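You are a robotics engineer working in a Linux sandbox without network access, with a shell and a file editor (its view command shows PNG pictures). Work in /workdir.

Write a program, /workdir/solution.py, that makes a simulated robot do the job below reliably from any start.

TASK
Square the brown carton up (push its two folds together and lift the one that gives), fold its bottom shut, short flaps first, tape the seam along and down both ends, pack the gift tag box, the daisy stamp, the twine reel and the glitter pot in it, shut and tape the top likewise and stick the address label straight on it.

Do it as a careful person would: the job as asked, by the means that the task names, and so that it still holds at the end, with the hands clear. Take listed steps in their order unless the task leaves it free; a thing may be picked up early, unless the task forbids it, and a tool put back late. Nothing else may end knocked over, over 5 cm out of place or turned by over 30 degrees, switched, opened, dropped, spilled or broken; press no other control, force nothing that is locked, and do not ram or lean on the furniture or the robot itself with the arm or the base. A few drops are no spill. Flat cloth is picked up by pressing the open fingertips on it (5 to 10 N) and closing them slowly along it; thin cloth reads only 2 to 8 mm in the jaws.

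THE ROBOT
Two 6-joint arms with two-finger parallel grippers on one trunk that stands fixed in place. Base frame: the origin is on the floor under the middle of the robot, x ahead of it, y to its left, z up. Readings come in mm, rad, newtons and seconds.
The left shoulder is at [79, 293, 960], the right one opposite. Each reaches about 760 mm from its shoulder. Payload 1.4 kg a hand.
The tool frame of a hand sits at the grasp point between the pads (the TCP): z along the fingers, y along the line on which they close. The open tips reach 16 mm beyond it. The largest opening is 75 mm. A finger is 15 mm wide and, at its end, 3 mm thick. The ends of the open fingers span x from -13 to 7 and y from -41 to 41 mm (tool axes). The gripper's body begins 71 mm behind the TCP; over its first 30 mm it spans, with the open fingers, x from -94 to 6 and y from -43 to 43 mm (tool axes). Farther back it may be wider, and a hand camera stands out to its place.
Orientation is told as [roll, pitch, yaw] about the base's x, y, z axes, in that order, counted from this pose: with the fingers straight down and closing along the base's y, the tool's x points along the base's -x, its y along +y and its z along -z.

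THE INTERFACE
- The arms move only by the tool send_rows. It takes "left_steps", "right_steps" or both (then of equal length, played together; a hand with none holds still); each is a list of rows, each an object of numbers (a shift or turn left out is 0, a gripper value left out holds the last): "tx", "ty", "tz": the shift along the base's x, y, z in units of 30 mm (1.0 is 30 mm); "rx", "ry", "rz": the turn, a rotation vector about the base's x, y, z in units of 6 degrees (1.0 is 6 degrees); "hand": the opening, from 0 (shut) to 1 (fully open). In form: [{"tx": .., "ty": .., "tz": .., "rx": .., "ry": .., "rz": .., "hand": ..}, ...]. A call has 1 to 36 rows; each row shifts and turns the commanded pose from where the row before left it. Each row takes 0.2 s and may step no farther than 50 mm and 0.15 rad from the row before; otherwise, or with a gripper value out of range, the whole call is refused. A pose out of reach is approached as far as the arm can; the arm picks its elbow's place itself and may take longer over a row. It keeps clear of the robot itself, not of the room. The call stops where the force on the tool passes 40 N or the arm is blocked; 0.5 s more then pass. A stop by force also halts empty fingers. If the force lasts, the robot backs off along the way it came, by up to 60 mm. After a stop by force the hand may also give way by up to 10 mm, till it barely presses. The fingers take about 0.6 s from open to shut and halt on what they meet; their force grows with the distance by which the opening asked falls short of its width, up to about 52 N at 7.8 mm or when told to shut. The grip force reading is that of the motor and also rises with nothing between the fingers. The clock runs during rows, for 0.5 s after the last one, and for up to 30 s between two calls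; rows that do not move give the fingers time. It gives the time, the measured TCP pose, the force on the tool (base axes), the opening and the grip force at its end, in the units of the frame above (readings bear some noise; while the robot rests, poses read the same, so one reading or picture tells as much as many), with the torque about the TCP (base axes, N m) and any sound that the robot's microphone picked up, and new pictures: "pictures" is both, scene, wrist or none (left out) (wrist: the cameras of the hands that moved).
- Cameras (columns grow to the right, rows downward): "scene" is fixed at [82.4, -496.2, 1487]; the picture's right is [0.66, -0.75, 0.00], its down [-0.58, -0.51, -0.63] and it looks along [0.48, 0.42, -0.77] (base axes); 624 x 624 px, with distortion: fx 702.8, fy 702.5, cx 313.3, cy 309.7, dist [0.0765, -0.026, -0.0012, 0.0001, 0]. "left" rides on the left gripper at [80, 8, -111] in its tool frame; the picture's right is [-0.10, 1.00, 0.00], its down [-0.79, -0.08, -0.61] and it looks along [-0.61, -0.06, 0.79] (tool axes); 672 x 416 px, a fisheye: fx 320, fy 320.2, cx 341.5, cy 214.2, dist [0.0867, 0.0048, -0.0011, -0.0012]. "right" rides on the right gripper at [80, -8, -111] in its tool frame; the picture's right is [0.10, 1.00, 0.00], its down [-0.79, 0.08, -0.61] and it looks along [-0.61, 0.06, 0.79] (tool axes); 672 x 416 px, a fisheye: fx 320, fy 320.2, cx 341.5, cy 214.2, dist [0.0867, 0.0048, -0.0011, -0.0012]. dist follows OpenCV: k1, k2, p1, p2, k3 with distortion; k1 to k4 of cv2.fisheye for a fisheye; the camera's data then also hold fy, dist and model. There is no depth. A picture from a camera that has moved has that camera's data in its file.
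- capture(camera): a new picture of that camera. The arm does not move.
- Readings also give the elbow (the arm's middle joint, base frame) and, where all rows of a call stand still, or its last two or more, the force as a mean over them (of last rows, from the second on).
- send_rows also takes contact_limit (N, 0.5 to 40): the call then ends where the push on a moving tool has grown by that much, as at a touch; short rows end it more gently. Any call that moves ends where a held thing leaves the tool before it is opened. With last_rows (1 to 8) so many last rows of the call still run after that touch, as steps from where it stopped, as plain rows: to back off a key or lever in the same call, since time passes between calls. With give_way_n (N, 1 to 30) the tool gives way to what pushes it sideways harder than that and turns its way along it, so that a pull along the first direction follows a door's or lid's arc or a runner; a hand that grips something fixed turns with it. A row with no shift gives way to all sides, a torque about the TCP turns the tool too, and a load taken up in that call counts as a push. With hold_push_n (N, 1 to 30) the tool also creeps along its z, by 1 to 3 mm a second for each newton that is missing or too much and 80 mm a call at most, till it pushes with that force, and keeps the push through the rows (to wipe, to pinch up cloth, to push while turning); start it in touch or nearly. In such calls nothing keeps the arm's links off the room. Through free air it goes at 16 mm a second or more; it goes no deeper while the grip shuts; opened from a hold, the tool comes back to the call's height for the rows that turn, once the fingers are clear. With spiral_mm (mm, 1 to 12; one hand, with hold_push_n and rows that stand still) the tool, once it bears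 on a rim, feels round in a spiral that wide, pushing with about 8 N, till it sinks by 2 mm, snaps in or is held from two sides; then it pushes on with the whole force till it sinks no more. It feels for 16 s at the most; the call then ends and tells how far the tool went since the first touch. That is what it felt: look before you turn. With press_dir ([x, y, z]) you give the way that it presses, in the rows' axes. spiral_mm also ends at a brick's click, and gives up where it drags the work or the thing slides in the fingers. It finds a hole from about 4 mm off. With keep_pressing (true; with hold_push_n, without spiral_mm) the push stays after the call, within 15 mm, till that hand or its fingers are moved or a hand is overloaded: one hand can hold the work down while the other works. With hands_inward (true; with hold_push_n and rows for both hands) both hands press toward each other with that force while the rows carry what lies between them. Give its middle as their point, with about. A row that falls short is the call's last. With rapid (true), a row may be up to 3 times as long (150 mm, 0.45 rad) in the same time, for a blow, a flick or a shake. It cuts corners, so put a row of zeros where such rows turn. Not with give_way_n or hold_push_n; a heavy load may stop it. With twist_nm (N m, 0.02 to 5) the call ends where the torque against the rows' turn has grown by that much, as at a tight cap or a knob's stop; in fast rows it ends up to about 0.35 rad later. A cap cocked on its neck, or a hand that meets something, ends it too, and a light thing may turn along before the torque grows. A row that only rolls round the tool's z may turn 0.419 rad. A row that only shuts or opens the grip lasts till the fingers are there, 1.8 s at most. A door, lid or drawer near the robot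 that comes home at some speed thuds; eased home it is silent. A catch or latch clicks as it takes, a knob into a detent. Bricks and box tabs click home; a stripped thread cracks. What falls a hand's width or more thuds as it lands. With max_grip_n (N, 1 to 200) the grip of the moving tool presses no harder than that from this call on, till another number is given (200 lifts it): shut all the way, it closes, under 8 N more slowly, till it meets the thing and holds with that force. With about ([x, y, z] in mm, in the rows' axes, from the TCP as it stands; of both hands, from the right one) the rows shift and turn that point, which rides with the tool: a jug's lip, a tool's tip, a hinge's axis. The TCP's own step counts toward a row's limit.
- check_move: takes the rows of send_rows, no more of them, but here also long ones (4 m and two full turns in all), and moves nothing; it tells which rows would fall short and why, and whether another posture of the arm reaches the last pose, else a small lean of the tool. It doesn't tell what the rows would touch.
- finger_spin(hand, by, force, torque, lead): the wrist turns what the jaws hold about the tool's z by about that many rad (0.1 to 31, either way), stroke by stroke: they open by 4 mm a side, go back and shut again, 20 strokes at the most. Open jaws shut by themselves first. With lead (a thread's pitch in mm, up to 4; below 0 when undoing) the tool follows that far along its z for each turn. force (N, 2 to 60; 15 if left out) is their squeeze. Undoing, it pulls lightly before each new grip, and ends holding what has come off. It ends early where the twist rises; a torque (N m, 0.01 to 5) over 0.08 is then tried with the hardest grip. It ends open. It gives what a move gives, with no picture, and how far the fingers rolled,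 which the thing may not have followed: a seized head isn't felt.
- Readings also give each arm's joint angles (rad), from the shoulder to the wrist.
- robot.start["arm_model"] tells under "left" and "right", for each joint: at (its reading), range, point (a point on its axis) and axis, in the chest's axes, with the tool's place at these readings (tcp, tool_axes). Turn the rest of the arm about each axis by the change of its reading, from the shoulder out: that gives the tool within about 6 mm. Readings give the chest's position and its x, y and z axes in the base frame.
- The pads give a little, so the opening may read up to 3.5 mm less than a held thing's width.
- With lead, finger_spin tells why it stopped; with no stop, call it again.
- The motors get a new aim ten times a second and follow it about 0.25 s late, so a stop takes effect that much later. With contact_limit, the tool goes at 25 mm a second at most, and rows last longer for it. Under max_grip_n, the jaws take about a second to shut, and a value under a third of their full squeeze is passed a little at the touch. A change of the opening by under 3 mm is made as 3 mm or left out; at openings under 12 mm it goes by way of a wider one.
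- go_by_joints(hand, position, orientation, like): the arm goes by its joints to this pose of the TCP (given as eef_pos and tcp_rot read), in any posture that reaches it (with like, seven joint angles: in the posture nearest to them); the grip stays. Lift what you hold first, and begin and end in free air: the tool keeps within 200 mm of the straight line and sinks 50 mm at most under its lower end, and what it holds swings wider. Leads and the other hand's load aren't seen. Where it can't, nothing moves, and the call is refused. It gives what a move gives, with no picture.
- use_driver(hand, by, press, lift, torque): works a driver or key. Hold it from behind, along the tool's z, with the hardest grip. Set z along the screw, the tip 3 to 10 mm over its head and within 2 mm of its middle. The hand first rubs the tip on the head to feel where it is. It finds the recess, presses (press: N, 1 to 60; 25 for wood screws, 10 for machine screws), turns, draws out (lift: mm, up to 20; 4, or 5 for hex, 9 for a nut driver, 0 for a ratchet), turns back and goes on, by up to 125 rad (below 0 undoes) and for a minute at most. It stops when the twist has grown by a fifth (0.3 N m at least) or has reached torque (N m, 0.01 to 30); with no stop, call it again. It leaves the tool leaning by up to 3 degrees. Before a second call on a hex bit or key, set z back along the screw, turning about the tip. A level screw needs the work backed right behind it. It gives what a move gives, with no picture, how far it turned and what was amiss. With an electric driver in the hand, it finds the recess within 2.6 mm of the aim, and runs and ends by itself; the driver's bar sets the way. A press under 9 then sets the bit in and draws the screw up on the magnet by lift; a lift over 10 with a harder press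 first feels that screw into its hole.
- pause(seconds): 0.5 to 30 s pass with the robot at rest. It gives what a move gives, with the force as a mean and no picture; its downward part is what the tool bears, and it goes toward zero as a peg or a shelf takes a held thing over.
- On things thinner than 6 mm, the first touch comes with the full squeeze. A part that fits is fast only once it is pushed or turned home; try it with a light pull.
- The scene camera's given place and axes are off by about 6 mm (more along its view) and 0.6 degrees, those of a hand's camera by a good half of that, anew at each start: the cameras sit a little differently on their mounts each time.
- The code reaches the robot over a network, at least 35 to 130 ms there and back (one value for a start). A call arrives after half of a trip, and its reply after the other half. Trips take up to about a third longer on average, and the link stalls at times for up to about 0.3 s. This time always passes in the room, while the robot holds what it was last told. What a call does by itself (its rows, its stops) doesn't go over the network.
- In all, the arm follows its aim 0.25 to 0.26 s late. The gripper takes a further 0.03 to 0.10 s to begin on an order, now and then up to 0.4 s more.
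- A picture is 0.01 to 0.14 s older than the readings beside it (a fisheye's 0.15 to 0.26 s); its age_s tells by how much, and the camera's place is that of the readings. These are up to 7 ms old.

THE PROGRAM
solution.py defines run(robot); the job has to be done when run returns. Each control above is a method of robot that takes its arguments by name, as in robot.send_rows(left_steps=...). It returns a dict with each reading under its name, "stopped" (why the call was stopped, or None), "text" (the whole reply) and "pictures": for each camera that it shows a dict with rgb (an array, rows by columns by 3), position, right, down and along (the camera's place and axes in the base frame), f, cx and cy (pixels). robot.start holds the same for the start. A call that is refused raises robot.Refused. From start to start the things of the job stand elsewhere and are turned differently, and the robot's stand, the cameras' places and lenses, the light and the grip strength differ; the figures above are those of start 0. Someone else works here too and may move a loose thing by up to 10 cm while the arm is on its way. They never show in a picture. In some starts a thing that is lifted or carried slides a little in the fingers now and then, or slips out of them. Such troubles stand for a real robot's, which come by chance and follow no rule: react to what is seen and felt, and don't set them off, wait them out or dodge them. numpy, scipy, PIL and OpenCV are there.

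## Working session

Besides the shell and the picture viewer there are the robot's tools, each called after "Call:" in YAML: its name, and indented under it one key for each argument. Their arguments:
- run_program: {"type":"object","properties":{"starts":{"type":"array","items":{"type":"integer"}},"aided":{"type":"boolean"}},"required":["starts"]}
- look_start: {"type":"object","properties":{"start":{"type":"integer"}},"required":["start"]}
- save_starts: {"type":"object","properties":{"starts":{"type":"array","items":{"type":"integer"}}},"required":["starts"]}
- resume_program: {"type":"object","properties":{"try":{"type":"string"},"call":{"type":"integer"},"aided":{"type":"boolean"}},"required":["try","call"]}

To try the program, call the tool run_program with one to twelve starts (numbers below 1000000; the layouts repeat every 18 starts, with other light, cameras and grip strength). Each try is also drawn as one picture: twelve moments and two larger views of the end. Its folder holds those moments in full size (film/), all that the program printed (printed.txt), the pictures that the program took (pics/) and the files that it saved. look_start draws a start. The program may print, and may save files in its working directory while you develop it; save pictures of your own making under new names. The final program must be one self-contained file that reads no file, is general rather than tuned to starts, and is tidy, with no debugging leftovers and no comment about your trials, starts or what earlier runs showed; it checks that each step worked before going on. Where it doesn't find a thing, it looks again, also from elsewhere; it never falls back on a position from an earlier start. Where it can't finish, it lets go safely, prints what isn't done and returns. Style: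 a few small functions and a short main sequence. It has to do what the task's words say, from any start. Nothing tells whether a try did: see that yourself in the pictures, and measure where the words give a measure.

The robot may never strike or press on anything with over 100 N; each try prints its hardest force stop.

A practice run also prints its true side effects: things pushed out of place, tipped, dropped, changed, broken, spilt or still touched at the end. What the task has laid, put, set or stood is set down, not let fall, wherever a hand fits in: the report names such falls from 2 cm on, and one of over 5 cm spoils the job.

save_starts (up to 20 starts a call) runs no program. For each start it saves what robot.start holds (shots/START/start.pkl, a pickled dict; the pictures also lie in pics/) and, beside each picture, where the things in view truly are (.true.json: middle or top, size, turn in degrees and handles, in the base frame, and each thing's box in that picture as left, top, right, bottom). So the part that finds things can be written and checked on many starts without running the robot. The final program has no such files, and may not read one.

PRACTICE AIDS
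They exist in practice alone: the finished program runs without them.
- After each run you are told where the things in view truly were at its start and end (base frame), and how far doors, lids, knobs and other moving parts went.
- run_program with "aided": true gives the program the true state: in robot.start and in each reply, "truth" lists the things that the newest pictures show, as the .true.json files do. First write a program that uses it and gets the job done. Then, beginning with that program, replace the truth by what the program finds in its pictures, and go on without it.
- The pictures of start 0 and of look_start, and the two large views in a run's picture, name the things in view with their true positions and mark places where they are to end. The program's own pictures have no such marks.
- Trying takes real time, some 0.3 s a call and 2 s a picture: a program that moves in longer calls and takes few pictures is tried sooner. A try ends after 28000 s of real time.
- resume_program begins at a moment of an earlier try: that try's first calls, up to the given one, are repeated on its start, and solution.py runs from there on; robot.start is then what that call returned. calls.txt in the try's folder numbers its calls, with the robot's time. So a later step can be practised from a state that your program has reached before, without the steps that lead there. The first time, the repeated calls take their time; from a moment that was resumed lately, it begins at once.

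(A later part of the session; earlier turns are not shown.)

Call:
run_program:
  starts: [0,1,2,3,4,7,8,9,10,12,15,17]
  aided: true

```text
start 0: the program ran to its end; ended at 413 s after 167 calls; force stops 0; side effects: order tray was pushed out of place; picture: runs/100_start0/film.png
truly, at the start (base frame, mm): gift tag box middle [473.0, 194.0, 758.0], turned -92.0 degrees; brown carton inside top [452.0, -91.0, 818.0], turned -107.0 degrees; daisy stamp middle [387.0, 120.0, 756.0], turned -92.0 degrees; twine reel middle [390.0, 204.0, 761.0], turned -92.0 degrees; glitter pot middle [471.0, 109.0, 761.0], turned -92.0 degrees; address label middle [620.0, 174.0, 815.0], turned -88.0 degrees; picking tray middle [430.0, 160.0, 746.0], turned -92.0 degrees; brown carton back bottom flap middle [365.0, -221.0, 751.0], turned to 0.0 degrees (shut 90.0, open 0.0); brown carton front bottom flap middle [410.0, -78.0, 742.0], turned to 0.0 degrees (shut 90.0, open 0.0); brown carton left bottom flap middle [422.0, -50.0, 748.0], turned to 0.0 degrees (shut 90.0, open 0.0); brown carton right bottom flap middle [360.0, -251.0, 744.0], turned to -0.0 degrees (shut 90.0, open 0.0); label feeder middle [646.0, 175.0, 777.0], turned -88.0 degrees; brown carton back wall middle [450.0, -247.0, 751.0], turned to 178.0 degrees (shut 90.0, open 0.0); brown carton left wall middle [503.0, -75.0, 748.0], turned to 2.0 degrees (shut 90.0, open 0.0); brown carton right wall middle [441.0, -276.0, 744.0], turned to 2.0 degrees (shut 90.0, open 0.0); brown carton left top flap middle [584.0, -101.0, 748.0], turned to 0.0 degrees (shut 90.0, open 0.0)
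truly, at the end (base frame, mm): gift tag box middle [479.0, 244.0, 758.0], turned -92.0 degrees; brown carton inside top [377.0, 3.0, 818.0], turned -97.0 degrees; daisy stamp middle [392.0, 171.0, 756.0], turned -92.0 degrees; twine reel middle [395.0, 255.0, 761.0], turned -92.0 degrees; glitter pot middle [475.0, 158.0, 761.0], turned -93.0 degrees; address label middle [620.0, 174.0, 815.0], turned -88.0 degrees; picking tray middle [435.0, 212.0, 746.0], turned -92.0 degrees; brown carton left bottom flap middle [340.0, 38.0, 748.0], turned to 0.0 degrees (shut 90.0, open 0.0)
truly, parts that move: brown carton back bottom flap turns from 90 (shut) to 0 (open) degrees: 0 at the start, 0 to 0 on the way, 0 at the end; brown carton front bottom flap turns from 90 (shut) to 0 (open) degrees: 0 at the start, 0 to 0.1 on the way, 0.1 at the end; brown carton left bottom flap turns from 90 (shut) to 0 (open) degrees: 0 at the start, 0 to 0 on the way, 0 at the end; brown carton right bottom flap turns from 90 (shut) to 0 (open) degrees: -0 at the start, -0 to -0 on the way, 0 at the end; brown carton back wall turns from 90 (shut) to 0 (open) degrees: 178 at the start, 178 to 178 on the way, 178 at the end; brown carton left wall turns from 90 (shut) to 0 (open) degrees: 2 at the start, 2 to 2 on the way, 2 at the end; brown carton right wall turns from 90 (shut) to 0 (open) degrees: 2 at the start, 2 to 2 on the way, 2 at the end; brown carton left top flap turns from 90 (shut) to 0 (open) degrees: 0 at the start, 0 to 0 on the way, 0 at the end
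Trouble: the carton's folds did not give.
Trouble: the carton is not to be seen as it should stand.
Trouble: the carton is not to be seen as it should stand.
Trouble: the carton is not to be seen as it should stand.
GAVE UP 2 open the carton

start 1: the program ran to its end; ended at 493 s after 217 calls; force stops 1, the hardest at 40 N; side effects: none; picture: runs/100_start1/film.png
truly, at the start (base frame, mm): brown carton middle [378.0, -112.0, 742.0], turned -97.0 degrees; gift tag box middle [372.0, 210.0, 758.0], turned -90.0 degrees; brown carton inside top [334.0, -106.0, 818.0], turned -97.0 degrees; daisy stamp middle [288.0, 133.0, 756.0], turned -90.0 degrees; twine reel middle [288.0, 217.0, 761.0], turned -90.0 degrees; glitter pot middle [372.0, 125.0, 761.0], turned -90.0 degrees; address label middle [505.0, 145.0, 815.0], turned -94.0 degrees; brown carton left bottom flap middle [297.0, -72.0, 748.0], turned to 0.0 degrees (shut 90.0, open 0.0); brown carton front bottom flap middle [290.0, -101.0, 742.0], turned to 0.0 degrees (shut 90.0, open 0.0); picking tray middle [330.0, 175.0, 746.0], turned -90.0 degrees; brown carton left wall middle [381.0, -82.0, 748.0], turned to 2.0 degrees (shut 90.0, open 0.0); brown carton back bottom flap middle [272.0, -250.0, 751.0], turned to 0.0 degrees (shut 90.0, open 0.0); brown carton back wall middle [360.0, -261.0, 751.0], turned to 178.0 degrees (shut 90.0, open 0.0); brown carton right bottom flap middle [273.0, -281.0, 744.0], turned to -0.0 degrees (shut 90.0, open 0.0); brown carton right wall middle [357.0, -291.0, 744.0], turned to 2.0 degrees (shut 90.0, open 0.0); brown carton left top flap middle [466.0, -92.0, 748.0], turned to 0.0 degrees (shut 90.0, open 0.0)
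truly, at the end (base frame, mm): brown carton middle [413.0, -7.0, 742.0], turned -100.0 degrees; gift tag box middle [377.0, 235.0, 758.0], turned -93.0 degrees; brown carton inside top [369.0, 0.0, 818.0], turned -100.0 degrees; daisy stamp middle [290.0, 163.0, 756.0], turned -93.0 degrees; twine reel middle [294.0, 245.0, 761.0], turned -92.0 degrees; glitter pot middle [372.0, 151.0, 761.0], turned -93.0 degrees; address label middle [505.0, 146.0, 815.0], turned -95.0 degrees; picking tray middle [333.0, 204.0, 746.0], turned -93.0 degrees; label feeder middle [531.0, 144.0, 777.0], turned -95.0 degrees
truly, parts that move: brown carton left bottom flap turns from 90 (shut) to 0 (open) degrees: 0 at the start, 0 to 0 on the way, 0 at the end; brown carton front bottom flap turns from 90 (shut) to 0 (open) degrees: 0 at the start, 0 to 0.3 on the way, 0.2 at the end; brown carton left wall turns from 90 (shut) to 0 (open) degrees: 2 at the start, 2 to 2 on the way, 2 at the end; brown carton back bottom flap turns from 90 (shut) to 0 (open) degrees: 0 at the start, 0 to 0.2 on the way, 0.2 at the end; brown carton back wall turns from 90 (shut) to 0 (open) degrees: 178 at the start, 178 to 178 on the way, 178 at the end; brown carton right bottom flap turns from 90 (shut) to 0 (open) degrees: -0 at the start, -0 to -0 on the way, -0 at the end; brown carton right wall turns from 90 (shut) to 0 (open) degrees: 2 at the start, 2 to 2 on the way, 2 at the end; brown carton left top flap turns from 90 (shut) to 0 (open) degrees: 0 at the start, 0 to 0.1 on the way, 0.1 at the end
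Trouble: a hand was stopped: stopped in row 7 (left hand): the force on the tool passed its limit at 40 N (the readings are from after the stop); the commanded pose is now the measured one.
Trouble: the carton's folds did not give.
Trouble: the carton is not to be seen as it should stand.
Trouble: the carton is not to be seen as it should stand.
GAVE UP 2 open the carton

start 2: the program ran to its end; ended at 916 s after 461 calls; force stops 1, the hardest at 40 N; side effects: none; picture: runs/100_start2/film.png
truly, at the start (base frame, mm): brown carton middle [384.0, -28.0, 742.0], turned -88.0 degrees; gift tag box middle [375.0, 251.0, 758.0], turned -79.0 degrees; brown carton inside top [340.0, -30.0, 818.0], turned -88.0 degrees; daisy stamp middle [307.0, 159.0, 756.0], turned -79.0 degrees; twine reel middle [291.0, 241.0, 761.0], turned -79.0 degrees; glitter pot middle [391.0, 167.0, 761.0], turned -79.0 degrees; address label middle [511.0, 186.0, 815.0], turned -90.0 degrees; brown carton left bottom flap middle [298.0, -1.0, 748.0], turned to 0.0 degrees (shut 90.0, open 0.0); brown carton front bottom flap middle [295.0, -31.0, 742.0], turned to 0.0 degrees (shut 90.0, open 0.0); picking tray middle [340.0, 208.0, 746.0], turned -79.0 degrees; brown carton left wall middle [383.0, 2.0, 748.0], turned to 2.0 degrees (shut 90.0, open 0.0); brown carton back bottom flap middle [300.0, -181.0, 751.0], turned to 0.0 degrees (shut 90.0, open 0.0); brown carton back wall middle [389.0, -178.0, 751.0], turned to 178.0 degrees (shut 90.0, open 0.0); brown carton right bottom flap middle [305.0, -211.0, 744.0], turned to -0.0 degrees (shut 90.0, open 0.0); brown carton left top flap middle [468.0, 5.0, 748.0], turned to 0.0 degrees (shut 90.0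, open 0.0); brown carton front top flap middle [473.0, -25.0, 742.0], turned to 0.0 degrees (shut 90.0, open 0.0)
truly, at the end (base frame, mm): brown carton middle [390.0, -329.0, 866.0], turned -9.0 degrees; gift tag box middle [375.0, 251.0, 758.0], turned -79.0 degrees; brown carton inside top [402.0, -253.0, 911.0], turned -9.0 degrees; daisy stamp middle [307.0, 159.0, 756.0], turned -79.0 degrees; twine reel middle [291.0, 241.0, 761.0], turned -79.0 degrees; glitter pot middle [391.0, 167.0, 761.0], turned -79.0 degrees; address label middle [511.0, 186.0, 815.0], turned -90.0 degrees; picking tray middle [340.0, 208.0, 746.0], turned -79.0 degrees; brown carton left wall middle [300.0, -236.0, 866.0], turned to 87.4 degrees (shut 90.0, open 0.0); brown carton left bottom flap middle [337.0, -244.0, 913.0], turned to 89.9 degrees (shut 90.0, open 0.0)
truly, parts that move: brown carton left bottom flap turns from 90 (shut) to 0 (open) degrees: 0 at the start, -4.6 to 149.8 on the way, 89.9 at the end; brown carton front bottom flap turns from 90 (shut) to 0 (open) degrees: 0 at the start, -4.8 to 90.3 on the way, 90.1 at the end; brown carton left wall turns from 90 (shut) to 0 (open) degrees: 2 at the start, 2 to 135 on the way, 87.4 at the end; brown carton back bottom flap turns from 90 (shut) to 0 (open) degrees: 0 at the start, -14.7 to 90.3 on the way, 90.1 at the end; brown carton back wall turns from 90 (shut) to 0 (open) degrees: 178 at the start, 45 to 178 on the way, 92.6 at the end; brown carton right bottom flap turns from 90 (shut) to 0 (open) degrees: -0 at the start, -4.1 to 144.7 on the way, 89.9 at the end; brown carton left top flap turns from 90 (shut) to 0 (open) degrees: 0 at the start, -1.4 to 0 on the way, -1 at the end; brown carton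 front top flap turns from 90 (shut) to 0 (open) degrees: 0 at the start, -8.2 to 7.1 on the way, 1.5 at the end
Trouble: a hand was stopped: out of reach.
The left arm could not withdraw: a hand was stopped: out of reach.
The right arm could not withdraw: a hand was stopped: out of reach.
Trouble: a hand was stopped: out of reach.
Trouble: the fingers missed the flap.
Trouble: the fingers missed the flap.
Trouble: the carton is not to be seen as it should stand.
exit at 8

start 3: the program ran to its end; ended at 2370 s after 1124 calls; force stops 0; side effects: none; picture: runs/100_start3/film.png
truly, at the start (base frame, mm): brown carton middle [495.0, -74.0, 742.0], turned -98.0 degrees; gift tag box middle [490.0, 202.0, 758.0], turned -87.0 degrees; brown carton inside top [451.0, -68.0, 818.0], turned -98.0 degrees; daisy stamp middle [409.0, 122.0, 756.0], turned -87.0 degrees; twine reel middle [405.0, 205.0, 761.0], turned -87.0 degrees; glitter pot middle [494.0, 118.0, 761.0], turned -87.0 degrees; address label middle [614.0, 152.0, 815.0], turned -89.0 degrees; picking tray middle [449.0, 165.0, 746.0], turned -87.0 degrees; brown carton back bottom flap middle [387.0, -211.0, 751.0], turned to 0.0 degrees (shut 90.0, open 0.0); brown carton front bottom flap middle [407.0, -62.0, 742.0], turned to 0.0 degrees (shut 90.0, open 0.0); brown carton left bottom flap middle [415.0, -33.0, 748.0], turned to 0.0 degrees (shut 90.0, open 0.0); brown carton right bottom flap middle [387.0, -241.0, 744.0], turned to -0.0 degrees (shut 90.0, open 0.0); brown carton back wall middle [475.0, -223.0, 751.0], turned to 178.0 degrees (shut 90.0, open 0.0); brown carton left wall middle [499.0, -44.0, 748.0], turned to 2.0 degrees (shut 90.0, open 0.0);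 brown carton right wall middle [471.0, -253.0, 744.0], turned to 2.0 degrees (shut 90.0, open 0.0); label feeder middle [640.0, 153.0, 777.0], turned -89.0 degrees
truly, at the end (base frame, mm): brown carton middle [524.0, -40.0, 792.0], turned -39.0 degrees; address label middle [495.0, -74.0, 845.0], turned -129.0 degrees; blue tape gun middle [507.0, -487.0, 769.0], turned 43.0 degrees; cream napkin middle [713.0, -681.0, 768.0], its own corners [[817.0, -633.0, 755.0], [816.0, -705.0, 745.0], [616.0, -749.0, 789.0], [681.0, -608.0, 745.0]], 28% lying open; linen tub middle [750.0, -670.0, 775.0], turned -90.0 degrees; brown carton back wall middle [428.0, -159.0, 792.0], turned to 90.4 degrees (shut 90.0, open 0.0); brown carton right wall middle [559.0, -167.0, 792.0], turned to 89.6 degrees (shut 90.0, open 0.0); picking tray middle [449.0, 175.0, 746.0], turned -91.0 degrees; brown carton right top flap middle [529.0, -143.0, 839.0], turned to 90.0 degrees (shut 90.0, open 0.0); brown carton back top flap middle [452.0, -130.0, 843.0], turned to 89.8 degrees (shut 90.0, open 0.0); brown carton back bottom flap middle [452.0, -130.0, 742.0], turned to 90.0 degrees (shut 90.0, open 0.0)
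truly, parts that move: brown carton back bottom flap turns from 90 (shut) to 0 (open) degrees: 0 at the start, -13.4 to 90.3 on the way, 90 at the end; brown carton front bottom flap turns from 90 (shut) to 0 (open) degrees: 0 at the start, -4.7 to 90.3 on the way, 90 at the end; brown carton left bottom flap turns from 90 (shut) to 0 (open) degrees: 0 at the start, -1.4 to 148.5 on the way, 89.7 at the end; brown carton right bottom flap turns from 90 (shut) to 0 (open) degrees: -0 at the start, -5.1 to 145 on the way, 89.8 at the end; brown carton back wall turns from 90 (shut) to 0 (open) degrees: 178 at the start, 45 to 178 on the way, 90.4 at the end; brown carton left wall turns from 90 (shut) to 0 (open) degrees: 2 at the start, 2 to 135 on the way, 89.6 at the end; brown carton right wall turns from 90 (shut) to 0 (open) degrees: 2 at the start, 2 to 135 on the way, 89.6 at the end; brown carton right top flap turns from 90 (shut) to 0 (open) degrees: -0 at the start, -0.4 to 138.9 on the way, 90 at the end
Trouble: the carton's folds did not give.
Trouble: the carton's folds did not give.
Trouble: the carton's folds did not give.
Trouble: the gun is not to be seen.
Trouble: the gun is not to be seen.
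exit at 14

start 4: the program ran to its end; ended at 734 s after 342 calls; force stops 0; side effects: order tray was pushed out of place; picture: runs/100_start4/film.png
truly, at the start (base frame, mm): gift tag box middle [542.0, 148.0, 758.0], turned -107.0 degrees; brown carton inside top [484.0, -104.0, 818.0], turned -114.0 degrees; daisy stamp middle [439.0, 100.0, 756.0], turned -107.0 degrees; twine reel middle [464.0, 180.0, 761.0], turned -107.0 degrees; glitter pot middle [516.0, 67.0, 761.0], turned -107.0 degrees; address label middle [681.0, 104.0, 815.0], turned -82.0 degrees; picking tray middle [491.0, 127.0, 746.0], turned -107.0 degrees; brown carton back bottom flap middle [382.0, -223.0, 751.0], turned to 0.0 degrees (shut 90.0, open 0.0); brown carton right bottom flap middle [373.0, -252.0, 744.0], turned to -0.0 degrees (shut 90.0, open 0.0); brown carton front bottom flap middle [444.0, -86.0, 742.0], turned to 0.0 degrees (shut 90.0, open 0.0); brown carton left bottom flap middle [460.0, -60.0, 748.0], turned to 0.0 degrees (shut 90.0, open 0.0); brown carton back wall middle [463.0, -259.0, 751.0], turned to 178.0 degrees (shut 90.0, open 0.0); brown carton right wall middle [450.0, -287.0, 744.0], turned to 2.0 degrees (shut 90.0, open 0.0); brown carton left wall middle [537.0, -95.0, 748.0], turned to 2.0 degrees (shut 90.0, open 0.0); brown carton back top flap middle [544.0, -296.0, 751.0], turned to 0.0 degrees (shut 90.0, open 0.0); brown carton right top flap middle [528.0, -322.0, 744.0], turned to -0.0 degrees (shut 90.0, open 0.0)
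truly, at the end (base frame, mm): brown carton middle [397.0, -170.0, 866.0], turned -38.0 degrees; gift tag box middle [561.0, 197.0, 758.0], turned -104.0 degrees; brown carton inside top [445.0, -110.0, 911.0], turned -38.0 degrees; twine reel middle [482.0, 224.0, 761.0], turned -104.0 degrees; glitter pot middle [541.0, 114.0, 761.0], turned -104.0 degrees; address label middle [681.0, 104.0, 815.0], turned -82.0 degrees; blue tape gun middle [537.0, -463.0, 769.0], turned 9.0 degrees; brown carton right wall middle [531.0, -178.0, 866.0], turned to 87.4 degrees (shut 90.0, open 0.0); brown carton right top flap middle [531.0, -178.0, 782.0], turned to 0.8 degrees (shut 90.0, open 0.0); brown carton front top flap middle [397.0, -170.0, 778.0], turned to 0.3 degrees (shut 90.0, open 0.0); brown carton right bottom flap middle [502.0, -153.0, 912.0], turned to 92.2 degrees (shut 90.0, open 0.0); brown carton front bottom flap middle [397.0, -170.0, 955.0], turned to -0.5 degrees (shut 90.0, open 0.0); cream napkin middle [763.0, -731.0, 768.0], its own corners [[867.0, -683.0, 755.0], [866.0, -755.0, 745.0], [666.0, -799.0, 789.0], [731.0, -658.0, 745.0]], 28% lying open; linen tub middle [800.0, -720.0, 775.0], turned -90.0 degrees; picking tray middle [513.0, 174.0, 746.0], turned -104.0 degrees; brown carton left wall middle [364.0, -45.0, 866.0], turned to 87.4 degrees (shut 90.0, open 0.0)
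truly, parts that move: brown carton back bottom flap turns from 90 (shut) to 0 (open) degrees: 0 at the start, -12.9 to 12 on the way, 0.3 at the end; brown carton right bottom flap turns from 90 (shut) to 0 (open) degrees: -0 at the start, -7.3 to 148.8 on the way, 92.2 at the end; brown carton front bottom flap turns from 90 (shut) to 0 (open) degrees: 0 at the start, -5.9 to 0.5 on the way, -0.5 at the end; brown carton left bottom flap turns from 90 (shut) to 0 (open) degrees: 0 at the start, -6.8 to 157.7 on the way, 93.7 at the end; brown carton back wall turns from 90 (shut) to 0 (open) degrees: 178 at the start, 45 to 178 on the way, 92.6 at the end; brown carton right wall turns from 90 (shut) to 0 (open) degrees: 2 at the start, 2 to 135 on the way, 87.4 at the end; brown carton left wall turns from 90 (shut) to 0 (open) degrees: 2 at the start, 2 to 135 on the way, 87.4 at the end; brown carton back top flap turns from 90 (shut) to 0 (open) degrees: 0 at the start, 0 to 1.5 on the way, 1.5 at the end
Trouble: the carton's folds did not give.
Trouble: the gun is not to be seen.
Trouble: the gun is not to be seen.
Trouble: the gun is not to be seen.
Trouble: the gun is not to be seen.
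exit at 6

start 7: the program ran to its end; ended at 2028 s after 1044 calls; force stops 0; side effects: none; picture: runs/100_start7/film.png
truly, at the start (base frame, mm): gift tag box middle [474.0, 161.0, 758.0], turned -95.0 degrees; brown carton inside top [447.0, -120.0, 818.0], turned -104.0 degrees; daisy stamp middle [383.0, 92.0, 756.0], turned -95.0 degrees; twine reel middle [391.0, 176.0, 761.0], turned -95.0 degrees; glitter pot middle [466.0, 76.0, 761.0], turned -95.0 degrees; address label middle [606.0, 95.0, 815.0], turned -85.0 degrees; picking tray middle [429.0, 130.0, 746.0], turned -95.0 degrees; brown carton back bottom flap middle [368.0, -255.0, 751.0], turned to 0.0 degrees (shut 90.0, open 0.0); brown carton front bottom flap middle [405.0, -109.0, 742.0], turned to 0.0 degrees (shut 90.0, open 0.0); brown carton left bottom flap middle [416.0, -81.0, 748.0], turned to 0.0 degrees (shut 90.0, open 0.0); brown carton right bottom flap middle [364.0, -285.0, 744.0], turned to -0.0 degrees (shut 90.0, open 0.0); brown carton back wall middle [454.0, -276.0, 751.0], turned to 178.0 degrees (shut 90.0, open 0.0); brown carton left wall middle [498.0, -102.0, 748.0], turned to 2.0 degrees (shut 90.0, open 0.0); brown carton right wall middle [446.0, -306.0, 744.0], turned to 2.0 degrees (shut 90.0, open 0.0); brown carton back top flap middle [540.0, -298.0, 751.0], turned to 0.0 degrees (shut 90.0, open 0.0); brown carton left top flap middle [580.0, -123.0, 748.0], turned to 0.0 degrees (shut 90.0, open 0.0)
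truly, at the end (base frame, mm): brown carton middle [528.0, -94.0, 792.0], turned -43.0 degrees; address label middle [498.0, -130.0, 845.0], turned -134.0 degrees; blue tape gun middle [515.0, -565.0, 769.0], turned 38.0 degrees; cream napkin middle [713.0, -731.0, 768.0], its own corners [[817.0, -683.0, 755.0], [816.0, -755.0, 745.0], [616.0, -799.0, 789.0], [681.0, -658.0, 745.0]], 28% lying open; linen tub middle [750.0, -720.0, 775.0], turned -90.0 degrees; picking tray middle [429.0, 130.0, 746.0], turned -95.0 degrees; brown carton right wall middle [553.0, -224.0, 792.0], turned to 89.7 degrees (shut 90.0, open 0.0); brown carton back wall middle [423.0, -207.0, 793.0], turned to 90.3 degrees (shut 90.0, open 0.0); brown carton right top flap middle [526.0, -198.0, 839.0], turned to 90.0 degrees (shut 90.0, open 0.0); brown carton back top flap middle [449.0, -179.0, 843.0], turned to 89.8 degrees (shut 90.0, open 0.0)
truly, parts that move: brown carton back bottom flap turns from 90 (shut) to 0 (open) degrees: 0 at the start, -12.8 to 90.4 on the way, 90 at the end; brown carton front bottom flap turns from 90 (shut) to 0 (open) degrees: 0 at the start, -5.2 to 90.4 on the way, 90 at the end; brown carton left bottom flap turns from 90 (shut) to 0 (open) degrees: 0 at the start, -0.9 to 151.9 on the way, 89.7 at the end; brown carton right bottom flap turns from 90 (shut) to 0 (open) degrees: -0 at the start, -1.1 to 146.8 on the way, 89.7 at the end; brown carton back wall turns from 90 (shut) to 0 (open) degrees: 178 at the start, 45 to 178 on the way, 90.3 at the end; brown carton left wall turns from 90 (shut) to 0 (open) degrees: 2 at the start, 2 to 135 on the way, 89.7 at the end; brown carton right wall turns from 90 (shut) to 0 (open) degrees: 2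 at the start, 2 to 135 on the way, 89.7 at the end; brown carton back top flap turns from 90 (shut) to 0 (open) degrees: 0 at the start, -11.5 to 90.3 on the way, 89.8 at the end
Trouble: a hand was stopped: stopped in row 6 (right hand): the held thing left the tool; the commanded pose is now the measured one.
Trouble: the gun is not to be seen.
Trouble: the gun is not to be seen.
Trouble: the gun is not to be seen.
Trouble: the gun is not to be seen.
exit at 14

start 8: the program ran to its end; ended at 269 s after 116 calls; force stops 0; side effects: none; picture: runs/100_start8/film.png
truly, at the start (base frame, mm): brown carton middle [410.0, -136.0, 742.0], turned -90.0 degrees; gift tag box middle [433.0, 154.0, 758.0], turned -90.0 degrees; brown carton inside top [365.0, -136.0, 818.0], turned -90.0 degrees; daisy stamp middle [348.0, 77.0, 756.0], turned -90.0 degrees; twine reel middle [349.0, 161.0, 761.0], turned -90.0 degrees; glitter pot middle [432.0, 69.0, 761.0], turned -90.0 degrees; address label middle [558.0, 104.0, 815.0], turned -93.0 degrees; brown carton left bottom flap middle [325.0, -106.0, 748.0], turned to 0.0 degrees (shut 90.0, open 0.0); brown carton front bottom flap middle [321.0, -136.0, 742.0], turned to 0.0 degrees (shut 90.0, open 0.0); brown carton left wall middle [409.0, -106.0, 748.0], turned to 2.0 degrees (shut 90.0, open 0.0); brown carton back bottom flap middle [322.0, -286.0, 751.0], turned to 0.0 degrees (shut 90.0, open 0.0); brown carton back wall middle [411.0, -286.0, 751.0], turned to 178.0 degrees (shut 90.0, open 0.0); brown carton left top flap middle [494.0, -105.0, 748.0], turned to 0.0 degrees (shut 90.0, open 0.0); brown carton right bottom flap middle [326.0, -316.0, 744.0], turned to -0.0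 degrees (shut 90.0, open 0.0); brown carton front top flap middle [498.0, -135.0, 742.0], turned to 0.0 degrees (shut 90.0, open 0.0); picking tray middle [390.0, 119.0, 746.0], turned -90.0 degrees
truly, at the end (base frame, mm): brown carton middle [397.0, -37.0, 742.0], turned -99.0 degrees; gift tag box middle [444.0, 193.0, 758.0], turned -97.0 degrees; brown carton inside top [353.0, -29.0, 818.0], turned -99.0 degrees; daisy stamp middle [351.0, 127.0, 756.0], turned -97.0 degrees; twine reel middle [361.0, 209.0, 761.0], turned -97.0 degrees; glitter pot middle [433.0, 108.0, 761.0], turned -97.0 degrees; address label middle [558.0, 104.0, 815.0], turned -93.0 degrees; picking tray middle [398.0, 164.0, 746.0], turned -97.0 degrees; brown carton left bottom flap middle [319.0, 7.0, 748.0], turned to 0.0 degrees (shut 90.0, open 0.0)
truly, parts that move: brown carton left bottom flap turns from 90 (shut) to 0 (open) degrees: 0 at the start, 0 to 0 on the way, 0 at the end; brown carton front bottom flap turns from 90 (shut) to 0 (open) degrees: 0 at the start, 0 to 0 on the way, 0 at the end; brown carton left wall turns from 90 (shut) to 0 (open) degrees: 2 at the start, 2 to 2 on the way, 2 at the end; brown carton back bottom flap turns from 90 (shut) to 0 (open) degrees: 0 at the start, 0 to 0.1 on the way, 0.1 at the end; brown carton back wall turns from 90 (shut) to 0 (open) degrees: 178 at the start, 178 to 178 on the way, 178 at the end; brown carton left top flap turns from 90 (shut) to 0 (open) degrees: 0 at the start, 0 to 0.4 on the way, 0.4 at the end; brown carton right bottom flap turns from 90 (shut) to 0 (open) degrees: -0 at the start, -0 to 0.2 on the way, 0.2 at the end; brown carton front top flap turns from 90 (shut) to 0 (open) degrees: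 0 at the start, 0 to 0.1 on the way, 0 at the end
Trouble: the carton is not to be seen as it should stand.
Trouble: the carton is not to be seen as it should stand.
Trouble: the carton is not to be seen as it should stand.
Trouble: the carton is not to be seen as it should stand.
GAVE UP 2 open the carton

start 9: the program ran to its end; ended at 907 s after 469 calls; force stops 0; side effects: none; picture: runs/100_start9/film.png
truly, at the start (base frame, mm): brown carton middle [439.0, -85.0, 742.0], turned -111.0 degrees; gift tag box middle [422.0, 210.0, 758.0], turned -90.0 degrees; brown carton inside top [398.0, -69.0, 818.0], turned -111.0 degrees; daisy stamp middle [338.0, 133.0, 756.0], turned -90.0 degrees; twine reel middle [338.0, 217.0, 761.0], turned -90.0 degrees; glitter pot middle [422.0, 125.0, 761.0], turned -90.0 degrees; address label middle [558.0, 164.0, 815.0], turned -104.0 degrees; picking tray middle [380.0, 175.0, 746.0], turned -90.0 degrees; brown carton back bottom flap middle [303.0, -193.0, 751.0], turned to 0.0 degrees (shut 90.0, open 0.0); brown carton front bottom flap middle [356.0, -53.0, 742.0], turned to 0.0 degrees (shut 90.0, open 0.0); brown carton left bottom flap middle [370.0, -26.0, 748.0], turned to 0.0 degrees (shut 90.0, open 0.0); brown carton right bottom flap middle [296.0, -223.0, 744.0], turned to -0.0 degrees (shut 90.0, open 0.0); brown carton back wall middle [386.0, -225.0, 751.0], turned to 178.0 degrees (shut 90.0, open 0.0); brown carton left wall middle [450.0, -56.0, 748.0], turned to 2.0 degrees (shut 90.0, open 0.0); label feeder middle [583.0, 158.0, 777.0], turned -104.0 degrees; brown carton right wall middle [375.0, -253.0, 744.0], turned to 2.0 degrees (shut 90.0, open 0.0)
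truly, at the end (base frame, mm): brown carton middle [372.0, -288.0, 742.0], turned -19.0 degrees; gift tag box middle [422.0, 210.0, 758.0], turned -90.0 degrees; brown carton inside top [358.0, -330.0, 818.0], turned -19.0 degrees; daisy stamp middle [338.0, 133.0, 756.0], turned -90.0 degrees; twine reel middle [338.0, 217.0, 761.0], turned -90.0 degrees; glitter pot middle [422.0, 125.0, 761.0], turned -90.0 degrees; address label middle [558.0, 164.0, 815.0], turned -104.0 degrees; picking tray middle [380.0, 175.0, 746.0], turned -90.0 degrees; brown carton left bottom flap middle [294.0, -310.0, 818.0], turned to 89.9 degrees (shut 90.0, open 0.0); brown carton back bottom flap middle [359.0, -336.0, 857.0], turned to 90.2 degrees (shut 90.0, open 0.0); brown carton left wall middle [273.0, -254.0, 819.0], turned to 88.8 degrees (shut 90.0, open 0.0); brown carton back wall middle [375.0, -289.0, 895.0], turned to 91.2 degrees (shut 90.0, open 0.0); brown carton front bottom flap middle [356.0, -335.0, 780.0], turned to 90.2 degrees (shut 90.0, open 0.0)
truly, parts that move: brown carton back bottom flap turns from 90 (shut) to 0 (open) degrees: 0 at the start, -11.2 to 90.3 on the way, 90.2 at the end; brown carton front bottom flap turns from 90 (shut) to 0 (open) degrees: 0 at the start, -6.5 to 90.3 on the way, 90.2 at the end; brown carton left bottom flap turns from 90 (shut) to 0 (open) degrees: 0 at the start, -1.1 to 156.9 on the way, 89.9 at the end; brown carton right bottom flap turns from 90 (shut) to 0 (open) degrees: -0 at the start, -4.1 to 145.3 on the way, 89.9 at the end; brown carton back wall turns from 90 (shut) to 0 (open) degrees: 178 at the start, 45 to 178 on the way, 91.2 at the end; brown carton left wall turns from 90 (shut) to 0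 (open) degrees: 2 at the start, 2 to 135 on the way, 88.8 at the end; brown carton right wall turns from 90 (shut) to 0 (open) degrees: 2 at the start, 2 to 135 on the way, 88.8 at the end; brown carton right top flap turns from 90 (shut) to 0 (open) degrees: -0 at the start, -0 to 1 on the way, 1 at the end
Trouble: the carton is not to be seen as it should stand.
Trouble: the carton is not to be seen as it should stand.
Trouble: the carton is not to be seen as it should stand.
Trouble: the carton is not to be seen as it should stand.
GAVE UP 8 turn the carton over

start 10: the program ran to its end; ended at 470 s after 197 calls; force stops 0; side effects: none; picture: runs/100_start10/film.png
truly, at the start (base frame, mm): brown carton middle [306.0, -81.0, 742.0], turned -87.0 degrees; gift tag box middle [346.0, 197.0, 758.0], turned -95.0 degrees; brown carton inside top [261.0, -84.0, 818.0], turned -87.0 degrees; daisy stamp middle [256.0, 127.0, 756.0], turned -95.0 degrees; twine reel middle [263.0, 211.0, 761.0], turned -95.0 degrees; glitter pot middle [339.0, 112.0, 761.0], turned -95.0 degrees; address label middle [473.0, 168.0, 815.0], turned -104.0 degrees; brown carton left wall middle [304.0, -51.0, 748.0], turned to 2.0 degrees (shut 90.0, open 0.0); brown carton left top flap middle [389.0, -46.0, 748.0], turned to 0.0 degrees (shut 90.0, open 0.0); picking tray middle [301.0, 165.0, 746.0], turned -95.0 degrees; brown carton front top flap middle [394.0, -76.0, 742.0], turned to 0.0 degrees (shut 90.0, open 0.0); brown carton left bottom flap middle [219.0, -56.0, 748.0], turned to 0.0 degrees (shut 90.0, open 0.0); brown carton front bottom flap middle [217.0, -86.0, 742.0], turned to 0.0 degrees (shut 90.0, open 0.0); label feeder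 middle [498.0, 162.0, 777.0], turned -104.0 degrees; brown carton back wall middle [314.0, -231.0, 751.0], turned to 178.0 degrees (shut 90.0, open 0.0); brown carton back top flap middle [403.0, -226.0, 751.0], turned to 0.0 degrees (shut 90.0, open 0.0)
truly, at the end (base frame, mm): brown carton middle [409.0, 2.0, 742.0], turned -97.0 degrees; gift tag box middle [342.0, 239.0, 758.0], turned -94.0 degrees; brown carton inside top [365.0, 7.0, 818.0], turned -97.0 degrees; daisy stamp middle [252.0, 168.0, 756.0], turned -94.0 degrees; twine reel middle [258.0, 252.0, 761.0], turned -94.0 degrees; glitter pot middle [335.0, 154.0, 761.0], turned -94.0 degrees; address label middle [473.0, 168.0, 815.0], turned -104.0 degrees; picking tray middle [297.0, 208.0, 746.0], turned -94.0 degrees; label feeder middle [498.0, 162.0, 777.0], turned -104.0 degrees; yellow t-shirt middle [618.0, 365.0, 778.0], its own corners (two of the hem, then the upper outer ends) [[650.0, 268.0, 747.0], [653.0, 360.0, 745.0], [690.0, 434.0, 748.0], [523.0, 331.0, 745.0]], the middle of its top edge [578.0, 460.0, 755.0], 23% lying open; sorting tub middle [607.0, 367.0, 770.0], turned 0.0 degrees; brown carton left bottom flap middle [328.0, 42.0, 748.0], turned to 0.0 degrees (shut 90.0, open 0.0)
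truly, parts that move: brown carton left wall turns from 90 (shut) to 0 (open) degrees: 2 at the start, 2 to 2 on the way, 2 at the end; brown carton left top flap turns from 90 (shut) to 0 (open) degrees: 0 at the start, 0 to 0 on the way, 0 at the end; brown carton front top flap turns from 90 (shut) to 0 (open) degrees: 0 at the start, 0 to 0.1 on the way, 0.1 at the end; brown carton left bottom flap turns from 90 (shut) to 0 (open) degrees: 0 at the start, 0 to 0 on the way, 0 at the end; brown carton front bottom flap turns from 90 (shut) to 0 (open) degrees: 0 at the start, 0 to 0.1 on the way, 0.1 at the end; brown carton back wall turns from 90 (shut) to 0 (open) degrees: 178 at the start, 178 to 178 on the way, 178 at the end; brown carton back top flap turns from 90 (shut) to 0 (open) degrees: 0 at the start, 0 to 0 on the way, 0 at the end; brown carton right bottom flap turns from 90 (shut) to 0 (open) degrees: -0 at the start, -0 to 0.1 on the way, 0.1 at the end
Trouble: the carton's folds did not give.
Trouble: the carton is not to be seen as it should stand.
Trouble: the carton is not to be seen as it should stand.
Trouble: the carton is not to be seen as it should stand.
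GAVE UP 2 open the carton

start 12: the program ran to its end; ended at 1075 s after 566 calls; force stops 0; side effects: none; picture: runs/100_start12/film.png
truly, at the start (base frame, mm): brown carton middle [379.0, -21.0, 742.0], turned -110.0 degrees; gift tag box middle [380.0, 257.0, 758.0], turned -97.0 degrees; brown carton inside top [337.0, -5.0, 818.0], turned -110.0 degrees; daisy stamp middle [288.0, 191.0, 756.0], turned -97.0 degrees; twine reel middle [298.0, 274.0, 761.0], turned -97.0 degrees; glitter pot middle [371.0, 173.0, 761.0], turned -97.0 degrees; address label middle [522.0, 217.0, 815.0], turned -85.0 degrees; brown carton front bottom flap middle [296.0, 10.0, 742.0], turned to 0.0 degrees (shut 90.0, open 0.0); brown carton left bottom flap middle [310.0, 37.0, 748.0], turned to 0.0 degrees (shut 90.0, open 0.0); brown carton back bottom flap middle [244.0, -131.0, 751.0], turned to 0.0 degrees (shut 90.0, open 0.0); brown carton left wall middle [389.0, 8.0, 748.0], turned to 2.0 degrees (shut 90.0, open 0.0); picking tray middle [335.0, 227.0, 746.0], turned -97.0 degrees; brown carton right bottom flap middle [238.0, -161.0, 744.0], turned to -0.0 degrees (shut 90.0, open 0.0); brown carton back wall middle [328.0, -161.0, 751.0], turned to 178.0 degrees (shut 90.0, open 0.0); brown carton right wall middle [317.0, -190.0, 744.0], turned to 2.0 degrees (shut 90.0, open 0.0); brown carton left top flap middle [469.0, -21.0, 748.0], turned to 0.0 degrees (shut 90.0, open 0.0)
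truly, at the end (base frame, mm): brown carton middle [335.0, -72.0, 792.0], turned -3.0 degrees; gift tag box middle [380.0, 257.0, 758.0], turned -97.0 degrees; daisy stamp middle [288.0, 191.0, 756.0], turned -97.0 degrees; twine reel middle [298.0, 274.0, 761.0], turned -97.0 degrees; glitter pot middle [371.0, 173.0, 761.0], turned -97.0 degrees; address label middle [522.0, 217.0, 815.0], turned -85.0 degrees; picking tray middle [335.0, 227.0, 746.0], turned -97.0 degrees
truly, parts that move: brown carton front bottom flap turns from 90 (shut) to 0 (open) degrees: 0 at the start, -5.9 to 90.3 on the way, 90.2 at the end; brown carton left bottom flap turns from 90 (shut) to 0 (open) degrees: 0 at the start, -1.9 to 147.8 on the way, 89.9 at the end; brown carton back bottom flap turns from 90 (shut) to 0 (open) degrees: 0 at the start, -19.9 to 90.3 on the way, 90.2 at the end; brown carton left wall turns from 90 (shut) to 0 (open) degrees: 2 at the start, 2 to 135 on the way, 87.4 at the end; brown carton right bottom flap turns from 90 (shut) to 0 (open) degrees: -0 at the start, -4.7 to 144.9 on the way, 89.9 at the end; brown carton back wall turns from 90 (shut) to 0 (open) degrees: 178 at the start, 45 to 178 on the way, 92.6 at the end; brown carton right wall turns from 90 (shut) to 0 (open) degrees: 2 at the start, 2 to 135 on the way, 87.4 at the end; brown carton left top flap turns from 90 (shut) to 0 (open) degrees: 0 at the start, -1.4 to 1.1 on the way, 1.1 at the end
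Trouble: a hand was stopped: out of reach.
The left arm could not withdraw: a hand was stopped: out of reach.
The right arm could not withdraw: a hand was stopped: out of reach.
Trouble: a hand was stopped: out of reach.
The left arm could not withdraw: a hand was stopped: out of reach.
Trouble: the fingers missed the flap.
Trouble: the carton is not to be seen as it should stand.
Trouble: the carton is not to be seen as it should stand.
exit at 8

start 15: the program ran to its end; ended at 443 s after 215 calls; force stops 0; side effects: none; picture: runs/100_start15/film.png
truly, at the start (base frame, mm): brown carton middle [529.0, -152.0, 742.0], turned -82.0 degrees; gift tag box middle [522.0, 160.0, 758.0], turned -90.0 degrees; brown carton inside top [485.0, -158.0, 818.0], turned -82.0 degrees; daisy stamp middle [438.0, 83.0, 756.0], turned -90.0 degrees; twine reel middle [438.0, 167.0, 761.0], turned -90.0 degrees; glitter pot middle [522.0, 75.0, 761.0], turned -90.0 degrees; address label middle [657.0, 88.0, 815.0], turned -95.0 degrees; brown carton left bottom flap middle [441.0, -133.0, 748.0], turned to 0.0 degrees (shut 90.0, open 0.0); brown carton front bottom flap middle [441.0, -164.0, 742.0], turned to 0.0 degrees (shut 90.0, open 0.0); picking tray middle [480.0, 125.0, 746.0], turned -90.0 degrees; brown carton back bottom flap middle [461.0, -312.0, 751.0], turned to 0.0 degrees (shut 90.0, open 0.0); brown carton left wall middle [525.0, -122.0, 748.0], turned to 2.0 degrees (shut 90.0, open 0.0); brown carton right bottom flap middle [469.0, -342.0, 744.0], turned to -0.0 degrees (shut 90.0, open 0.0); brown carton back wall middle [549.0, -300.0, 751.0], turned to 178.0 degrees (shut 90.0, open 0.0); brown carton right wall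 middle [553.0, -330.0, 744.0], turned to 2.0 degrees (shut 90.0, open 0.0); brown carton left top flap middle [609.0, -110.0, 748.0], turned to 0.0 degrees (shut 90.0, open 0.0)
truly, at the end (base frame, mm): brown carton middle [404.0, -26.0, 742.0], turned -94.0 degrees; gift tag box middle [529.0, 195.0, 758.0], turned -94.0 degrees; brown carton inside top [360.0, -23.0, 818.0], turned -94.0 degrees; daisy stamp middle [440.0, 124.0, 756.0], turned -94.0 degrees; twine reel middle [446.0, 208.0, 761.0], turned -94.0 degrees; glitter pot middle [523.0, 110.0, 761.0], turned -94.0 degrees; address label middle [657.0, 88.0, 815.0], turned -95.0 degrees; picking tray middle [485.0, 164.0, 746.0], turned -94.0 degrees; brown carton left bottom flap middle [321.0, 10.0, 748.0], turned to 0.0 degrees (shut 90.0, open 0.0)
truly, parts that move: brown carton left bottom flap turns from 90 (shut) to 0 (open) degrees: 0 at the start, 0 to 0 on the way, 0 at the end; brown carton front bottom flap turns from 90 (shut) to 0 (open) degrees: 0 at the start, 0 to 0.2 on the way, 0.2 at the end; brown carton back bottom flap turns from 90 (shut) to 0 (open) degrees: 0 at the start, 0 to 0 on the way, 0 at the end; brown carton left wall turns from 90 (shut) to 0 (open) degrees: 2 at the start, 2 to 2 on the way, 2 at the end; brown carton right bottom flap turns from 90 (shut) to 0 (open) degrees: -0 at the start, -0 to -0 on the way, 0 at the end; brown carton back wall turns from 90 (shut) to 0 (open) degrees: 178 at the start, 178 to 178 on the way, 178 at the end; brown carton right wall turns from 90 (shut) to 0 (open) degrees: 2 at the start, 2 to 2 on the way, 2 at the end; brown carton left top flap turns from 90 (shut) to 0 (open) degrees: 0 at the start, 0 to 0 on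 the way, 0 at the end
Trouble: the left arm could not be measured against the mat.
Trouble: the left arm could not be measured against the mat.
Trouble: the carton's folds did not give.
Trouble: the carton is not to be seen as it should stand.
Trouble: the carton is not to be seen as it should stand.
exit at 2

start 17: the program ran to its end; ended at 627 s after 288 calls; force stops 0; side effects: none; picture: runs/100_start17/film.png
truly, at the start (base frame, mm): brown carton middle [425.0, -140.0, 742.0], turned -90.0 degrees; gift tag box middle [422.0, 160.0, 758.0], turned -90.0 degrees; brown carton inside top [380.0, -140.0, 818.0], turned -90.0 degrees; daisy stamp middle [338.0, 83.0, 756.0], turned -90.0 degrees; twine reel middle [338.0, 167.0, 761.0], turned -90.0 degrees; glitter pot middle [422.0, 75.0, 761.0], turned -90.0 degrees; address label middle [579.0, 105.0, 815.0], turned -90.0 degrees; picking tray middle [380.0, 125.0, 746.0], turned -90.0 degrees; brown carton front bottom flap middle [336.0, -140.0, 742.0], turned to 0.0 degrees (shut 90.0, open 0.0); brown carton back bottom flap middle [336.0, -290.0, 751.0], turned to 0.0 degrees (shut 90.0, open 0.0); brown carton left bottom flap middle [340.0, -110.0, 748.0], turned to 0.0 degrees (shut 90.0, open 0.0); brown carton back wall middle [425.0, -290.0, 751.0], turned to 178.0 degrees (shut 90.0, open 0.0); brown carton left wall middle [425.0, -110.0, 748.0], turned to 2.0 degrees (shut 90.0, open 0.0); brown carton right bottom flap middle [340.0, -320.0, 744.0], turned to -0.0 degrees (shut 90.0, open 0.0); brown carton right wall middle [425.0, -320.0, 744.0], turned to 2.0 degrees (shut 90.0, open 0.0); brown carton front top flap middle [514.0, -140.0, 742.0], turned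 to 0.0 degrees (shut 90.0, open 0.0)
truly, at the end (base frame, mm): brown carton middle [402.0, -190.0, 866.0], turned -41.0 degrees; gift tag box middle [422.0, 160.0, 758.0], turned -90.0 degrees; brown carton inside top [452.0, -132.0, 911.0], turned -41.0 degrees; daisy stamp middle [338.0, 83.0, 756.0], turned -90.0 degrees; twine reel middle [338.0, 167.0, 761.0], turned -90.0 degrees; glitter pot middle [422.0, 75.0, 761.0], turned -90.0 degrees; address label middle [579.0, 105.0, 815.0], turned -90.0 degrees; blue tape gun middle [455.0, -525.0, 769.0], turned 0.0 degrees; cream napkin middle [663.0, -731.0, 768.0], its own corners [[767.0, -683.0, 755.0], [766.0, -755.0, 745.0], [566.0, -799.0, 789.0], [631.0, -658.0, 745.0]], 28% lying open; brown carton front top flap middle [402.0, -189.0, 778.0], turned to 0.4 degrees (shut 90.0, open 0.0); linen tub middle [700.0, -720.0, 775.0], turned -90.0 degrees; picking tray middle [380.0, 125.0, 746.0], turned -90.0 degrees; brown carton right wall middle [536.0, -204.0, 866.0], turned to 87.4 degrees (shut 90.0, open 0.0); brown carton right top flap middle [535.0, -203.0, 782.0], turned to 0.9 degrees (shut 90.0, open 0.0); brown carton front bottom flap middle [402.0, -190.0, 955.0], turned to -1.0 degrees (shut 90.0, open 0.0); brown carton right bottom flap middle [508.0, -177.0, 915.0], turned to 87.0 degrees (shut 90.0, open 0.0)
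truly, parts that move: brown carton front bottom flap turns from 90 (shut) to 0 (open) degrees: 0 at the start, -4.8 to 0.4 on the way, -1 at the end; brown carton back bottom flap turns from 90 (shut) to 0 (open) degrees: 0 at the start, -17.2 to 11.5 on the way, 0.9 at the end; brown carton left bottom flap turns from 90 (shut) to 0 (open) degrees: 0 at the start, -4.4 to 148.6 on the way, 89.2 at the end; brown carton back wall turns from 90 (shut) to 0 (open) degrees: 178 at the start, 45 to 178 on the way, 92.6 at the end; brown carton left wall turns from 90 (shut) to 0 (open) degrees: 2 at the start, 2 to 135 on the way, 87.4 at the end; brown carton right bottom flap turns from 90 (shut) to 0 (open) degrees: -0 at the start, -5.9 to 145 on the way, 87 at the end; brown carton right wall turns from 90 (shut) to 0 (open) degrees: 2 at the start, 2 to 135 on the way, 87.4 at the end; brown carton front top flap turns from 90 (shut) to 0 (open) degrees: 0 at the start, -1 to 1.1 on the way, 0.4 at the end
Trouble: a hand was stopped: out of reach.
Trouble: the gun is not to be seen.
Trouble: the gun is not to be seen.
Trouble: the gun is not to be seen.
Trouble: the gun is not to be seen.
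exit at 6
```

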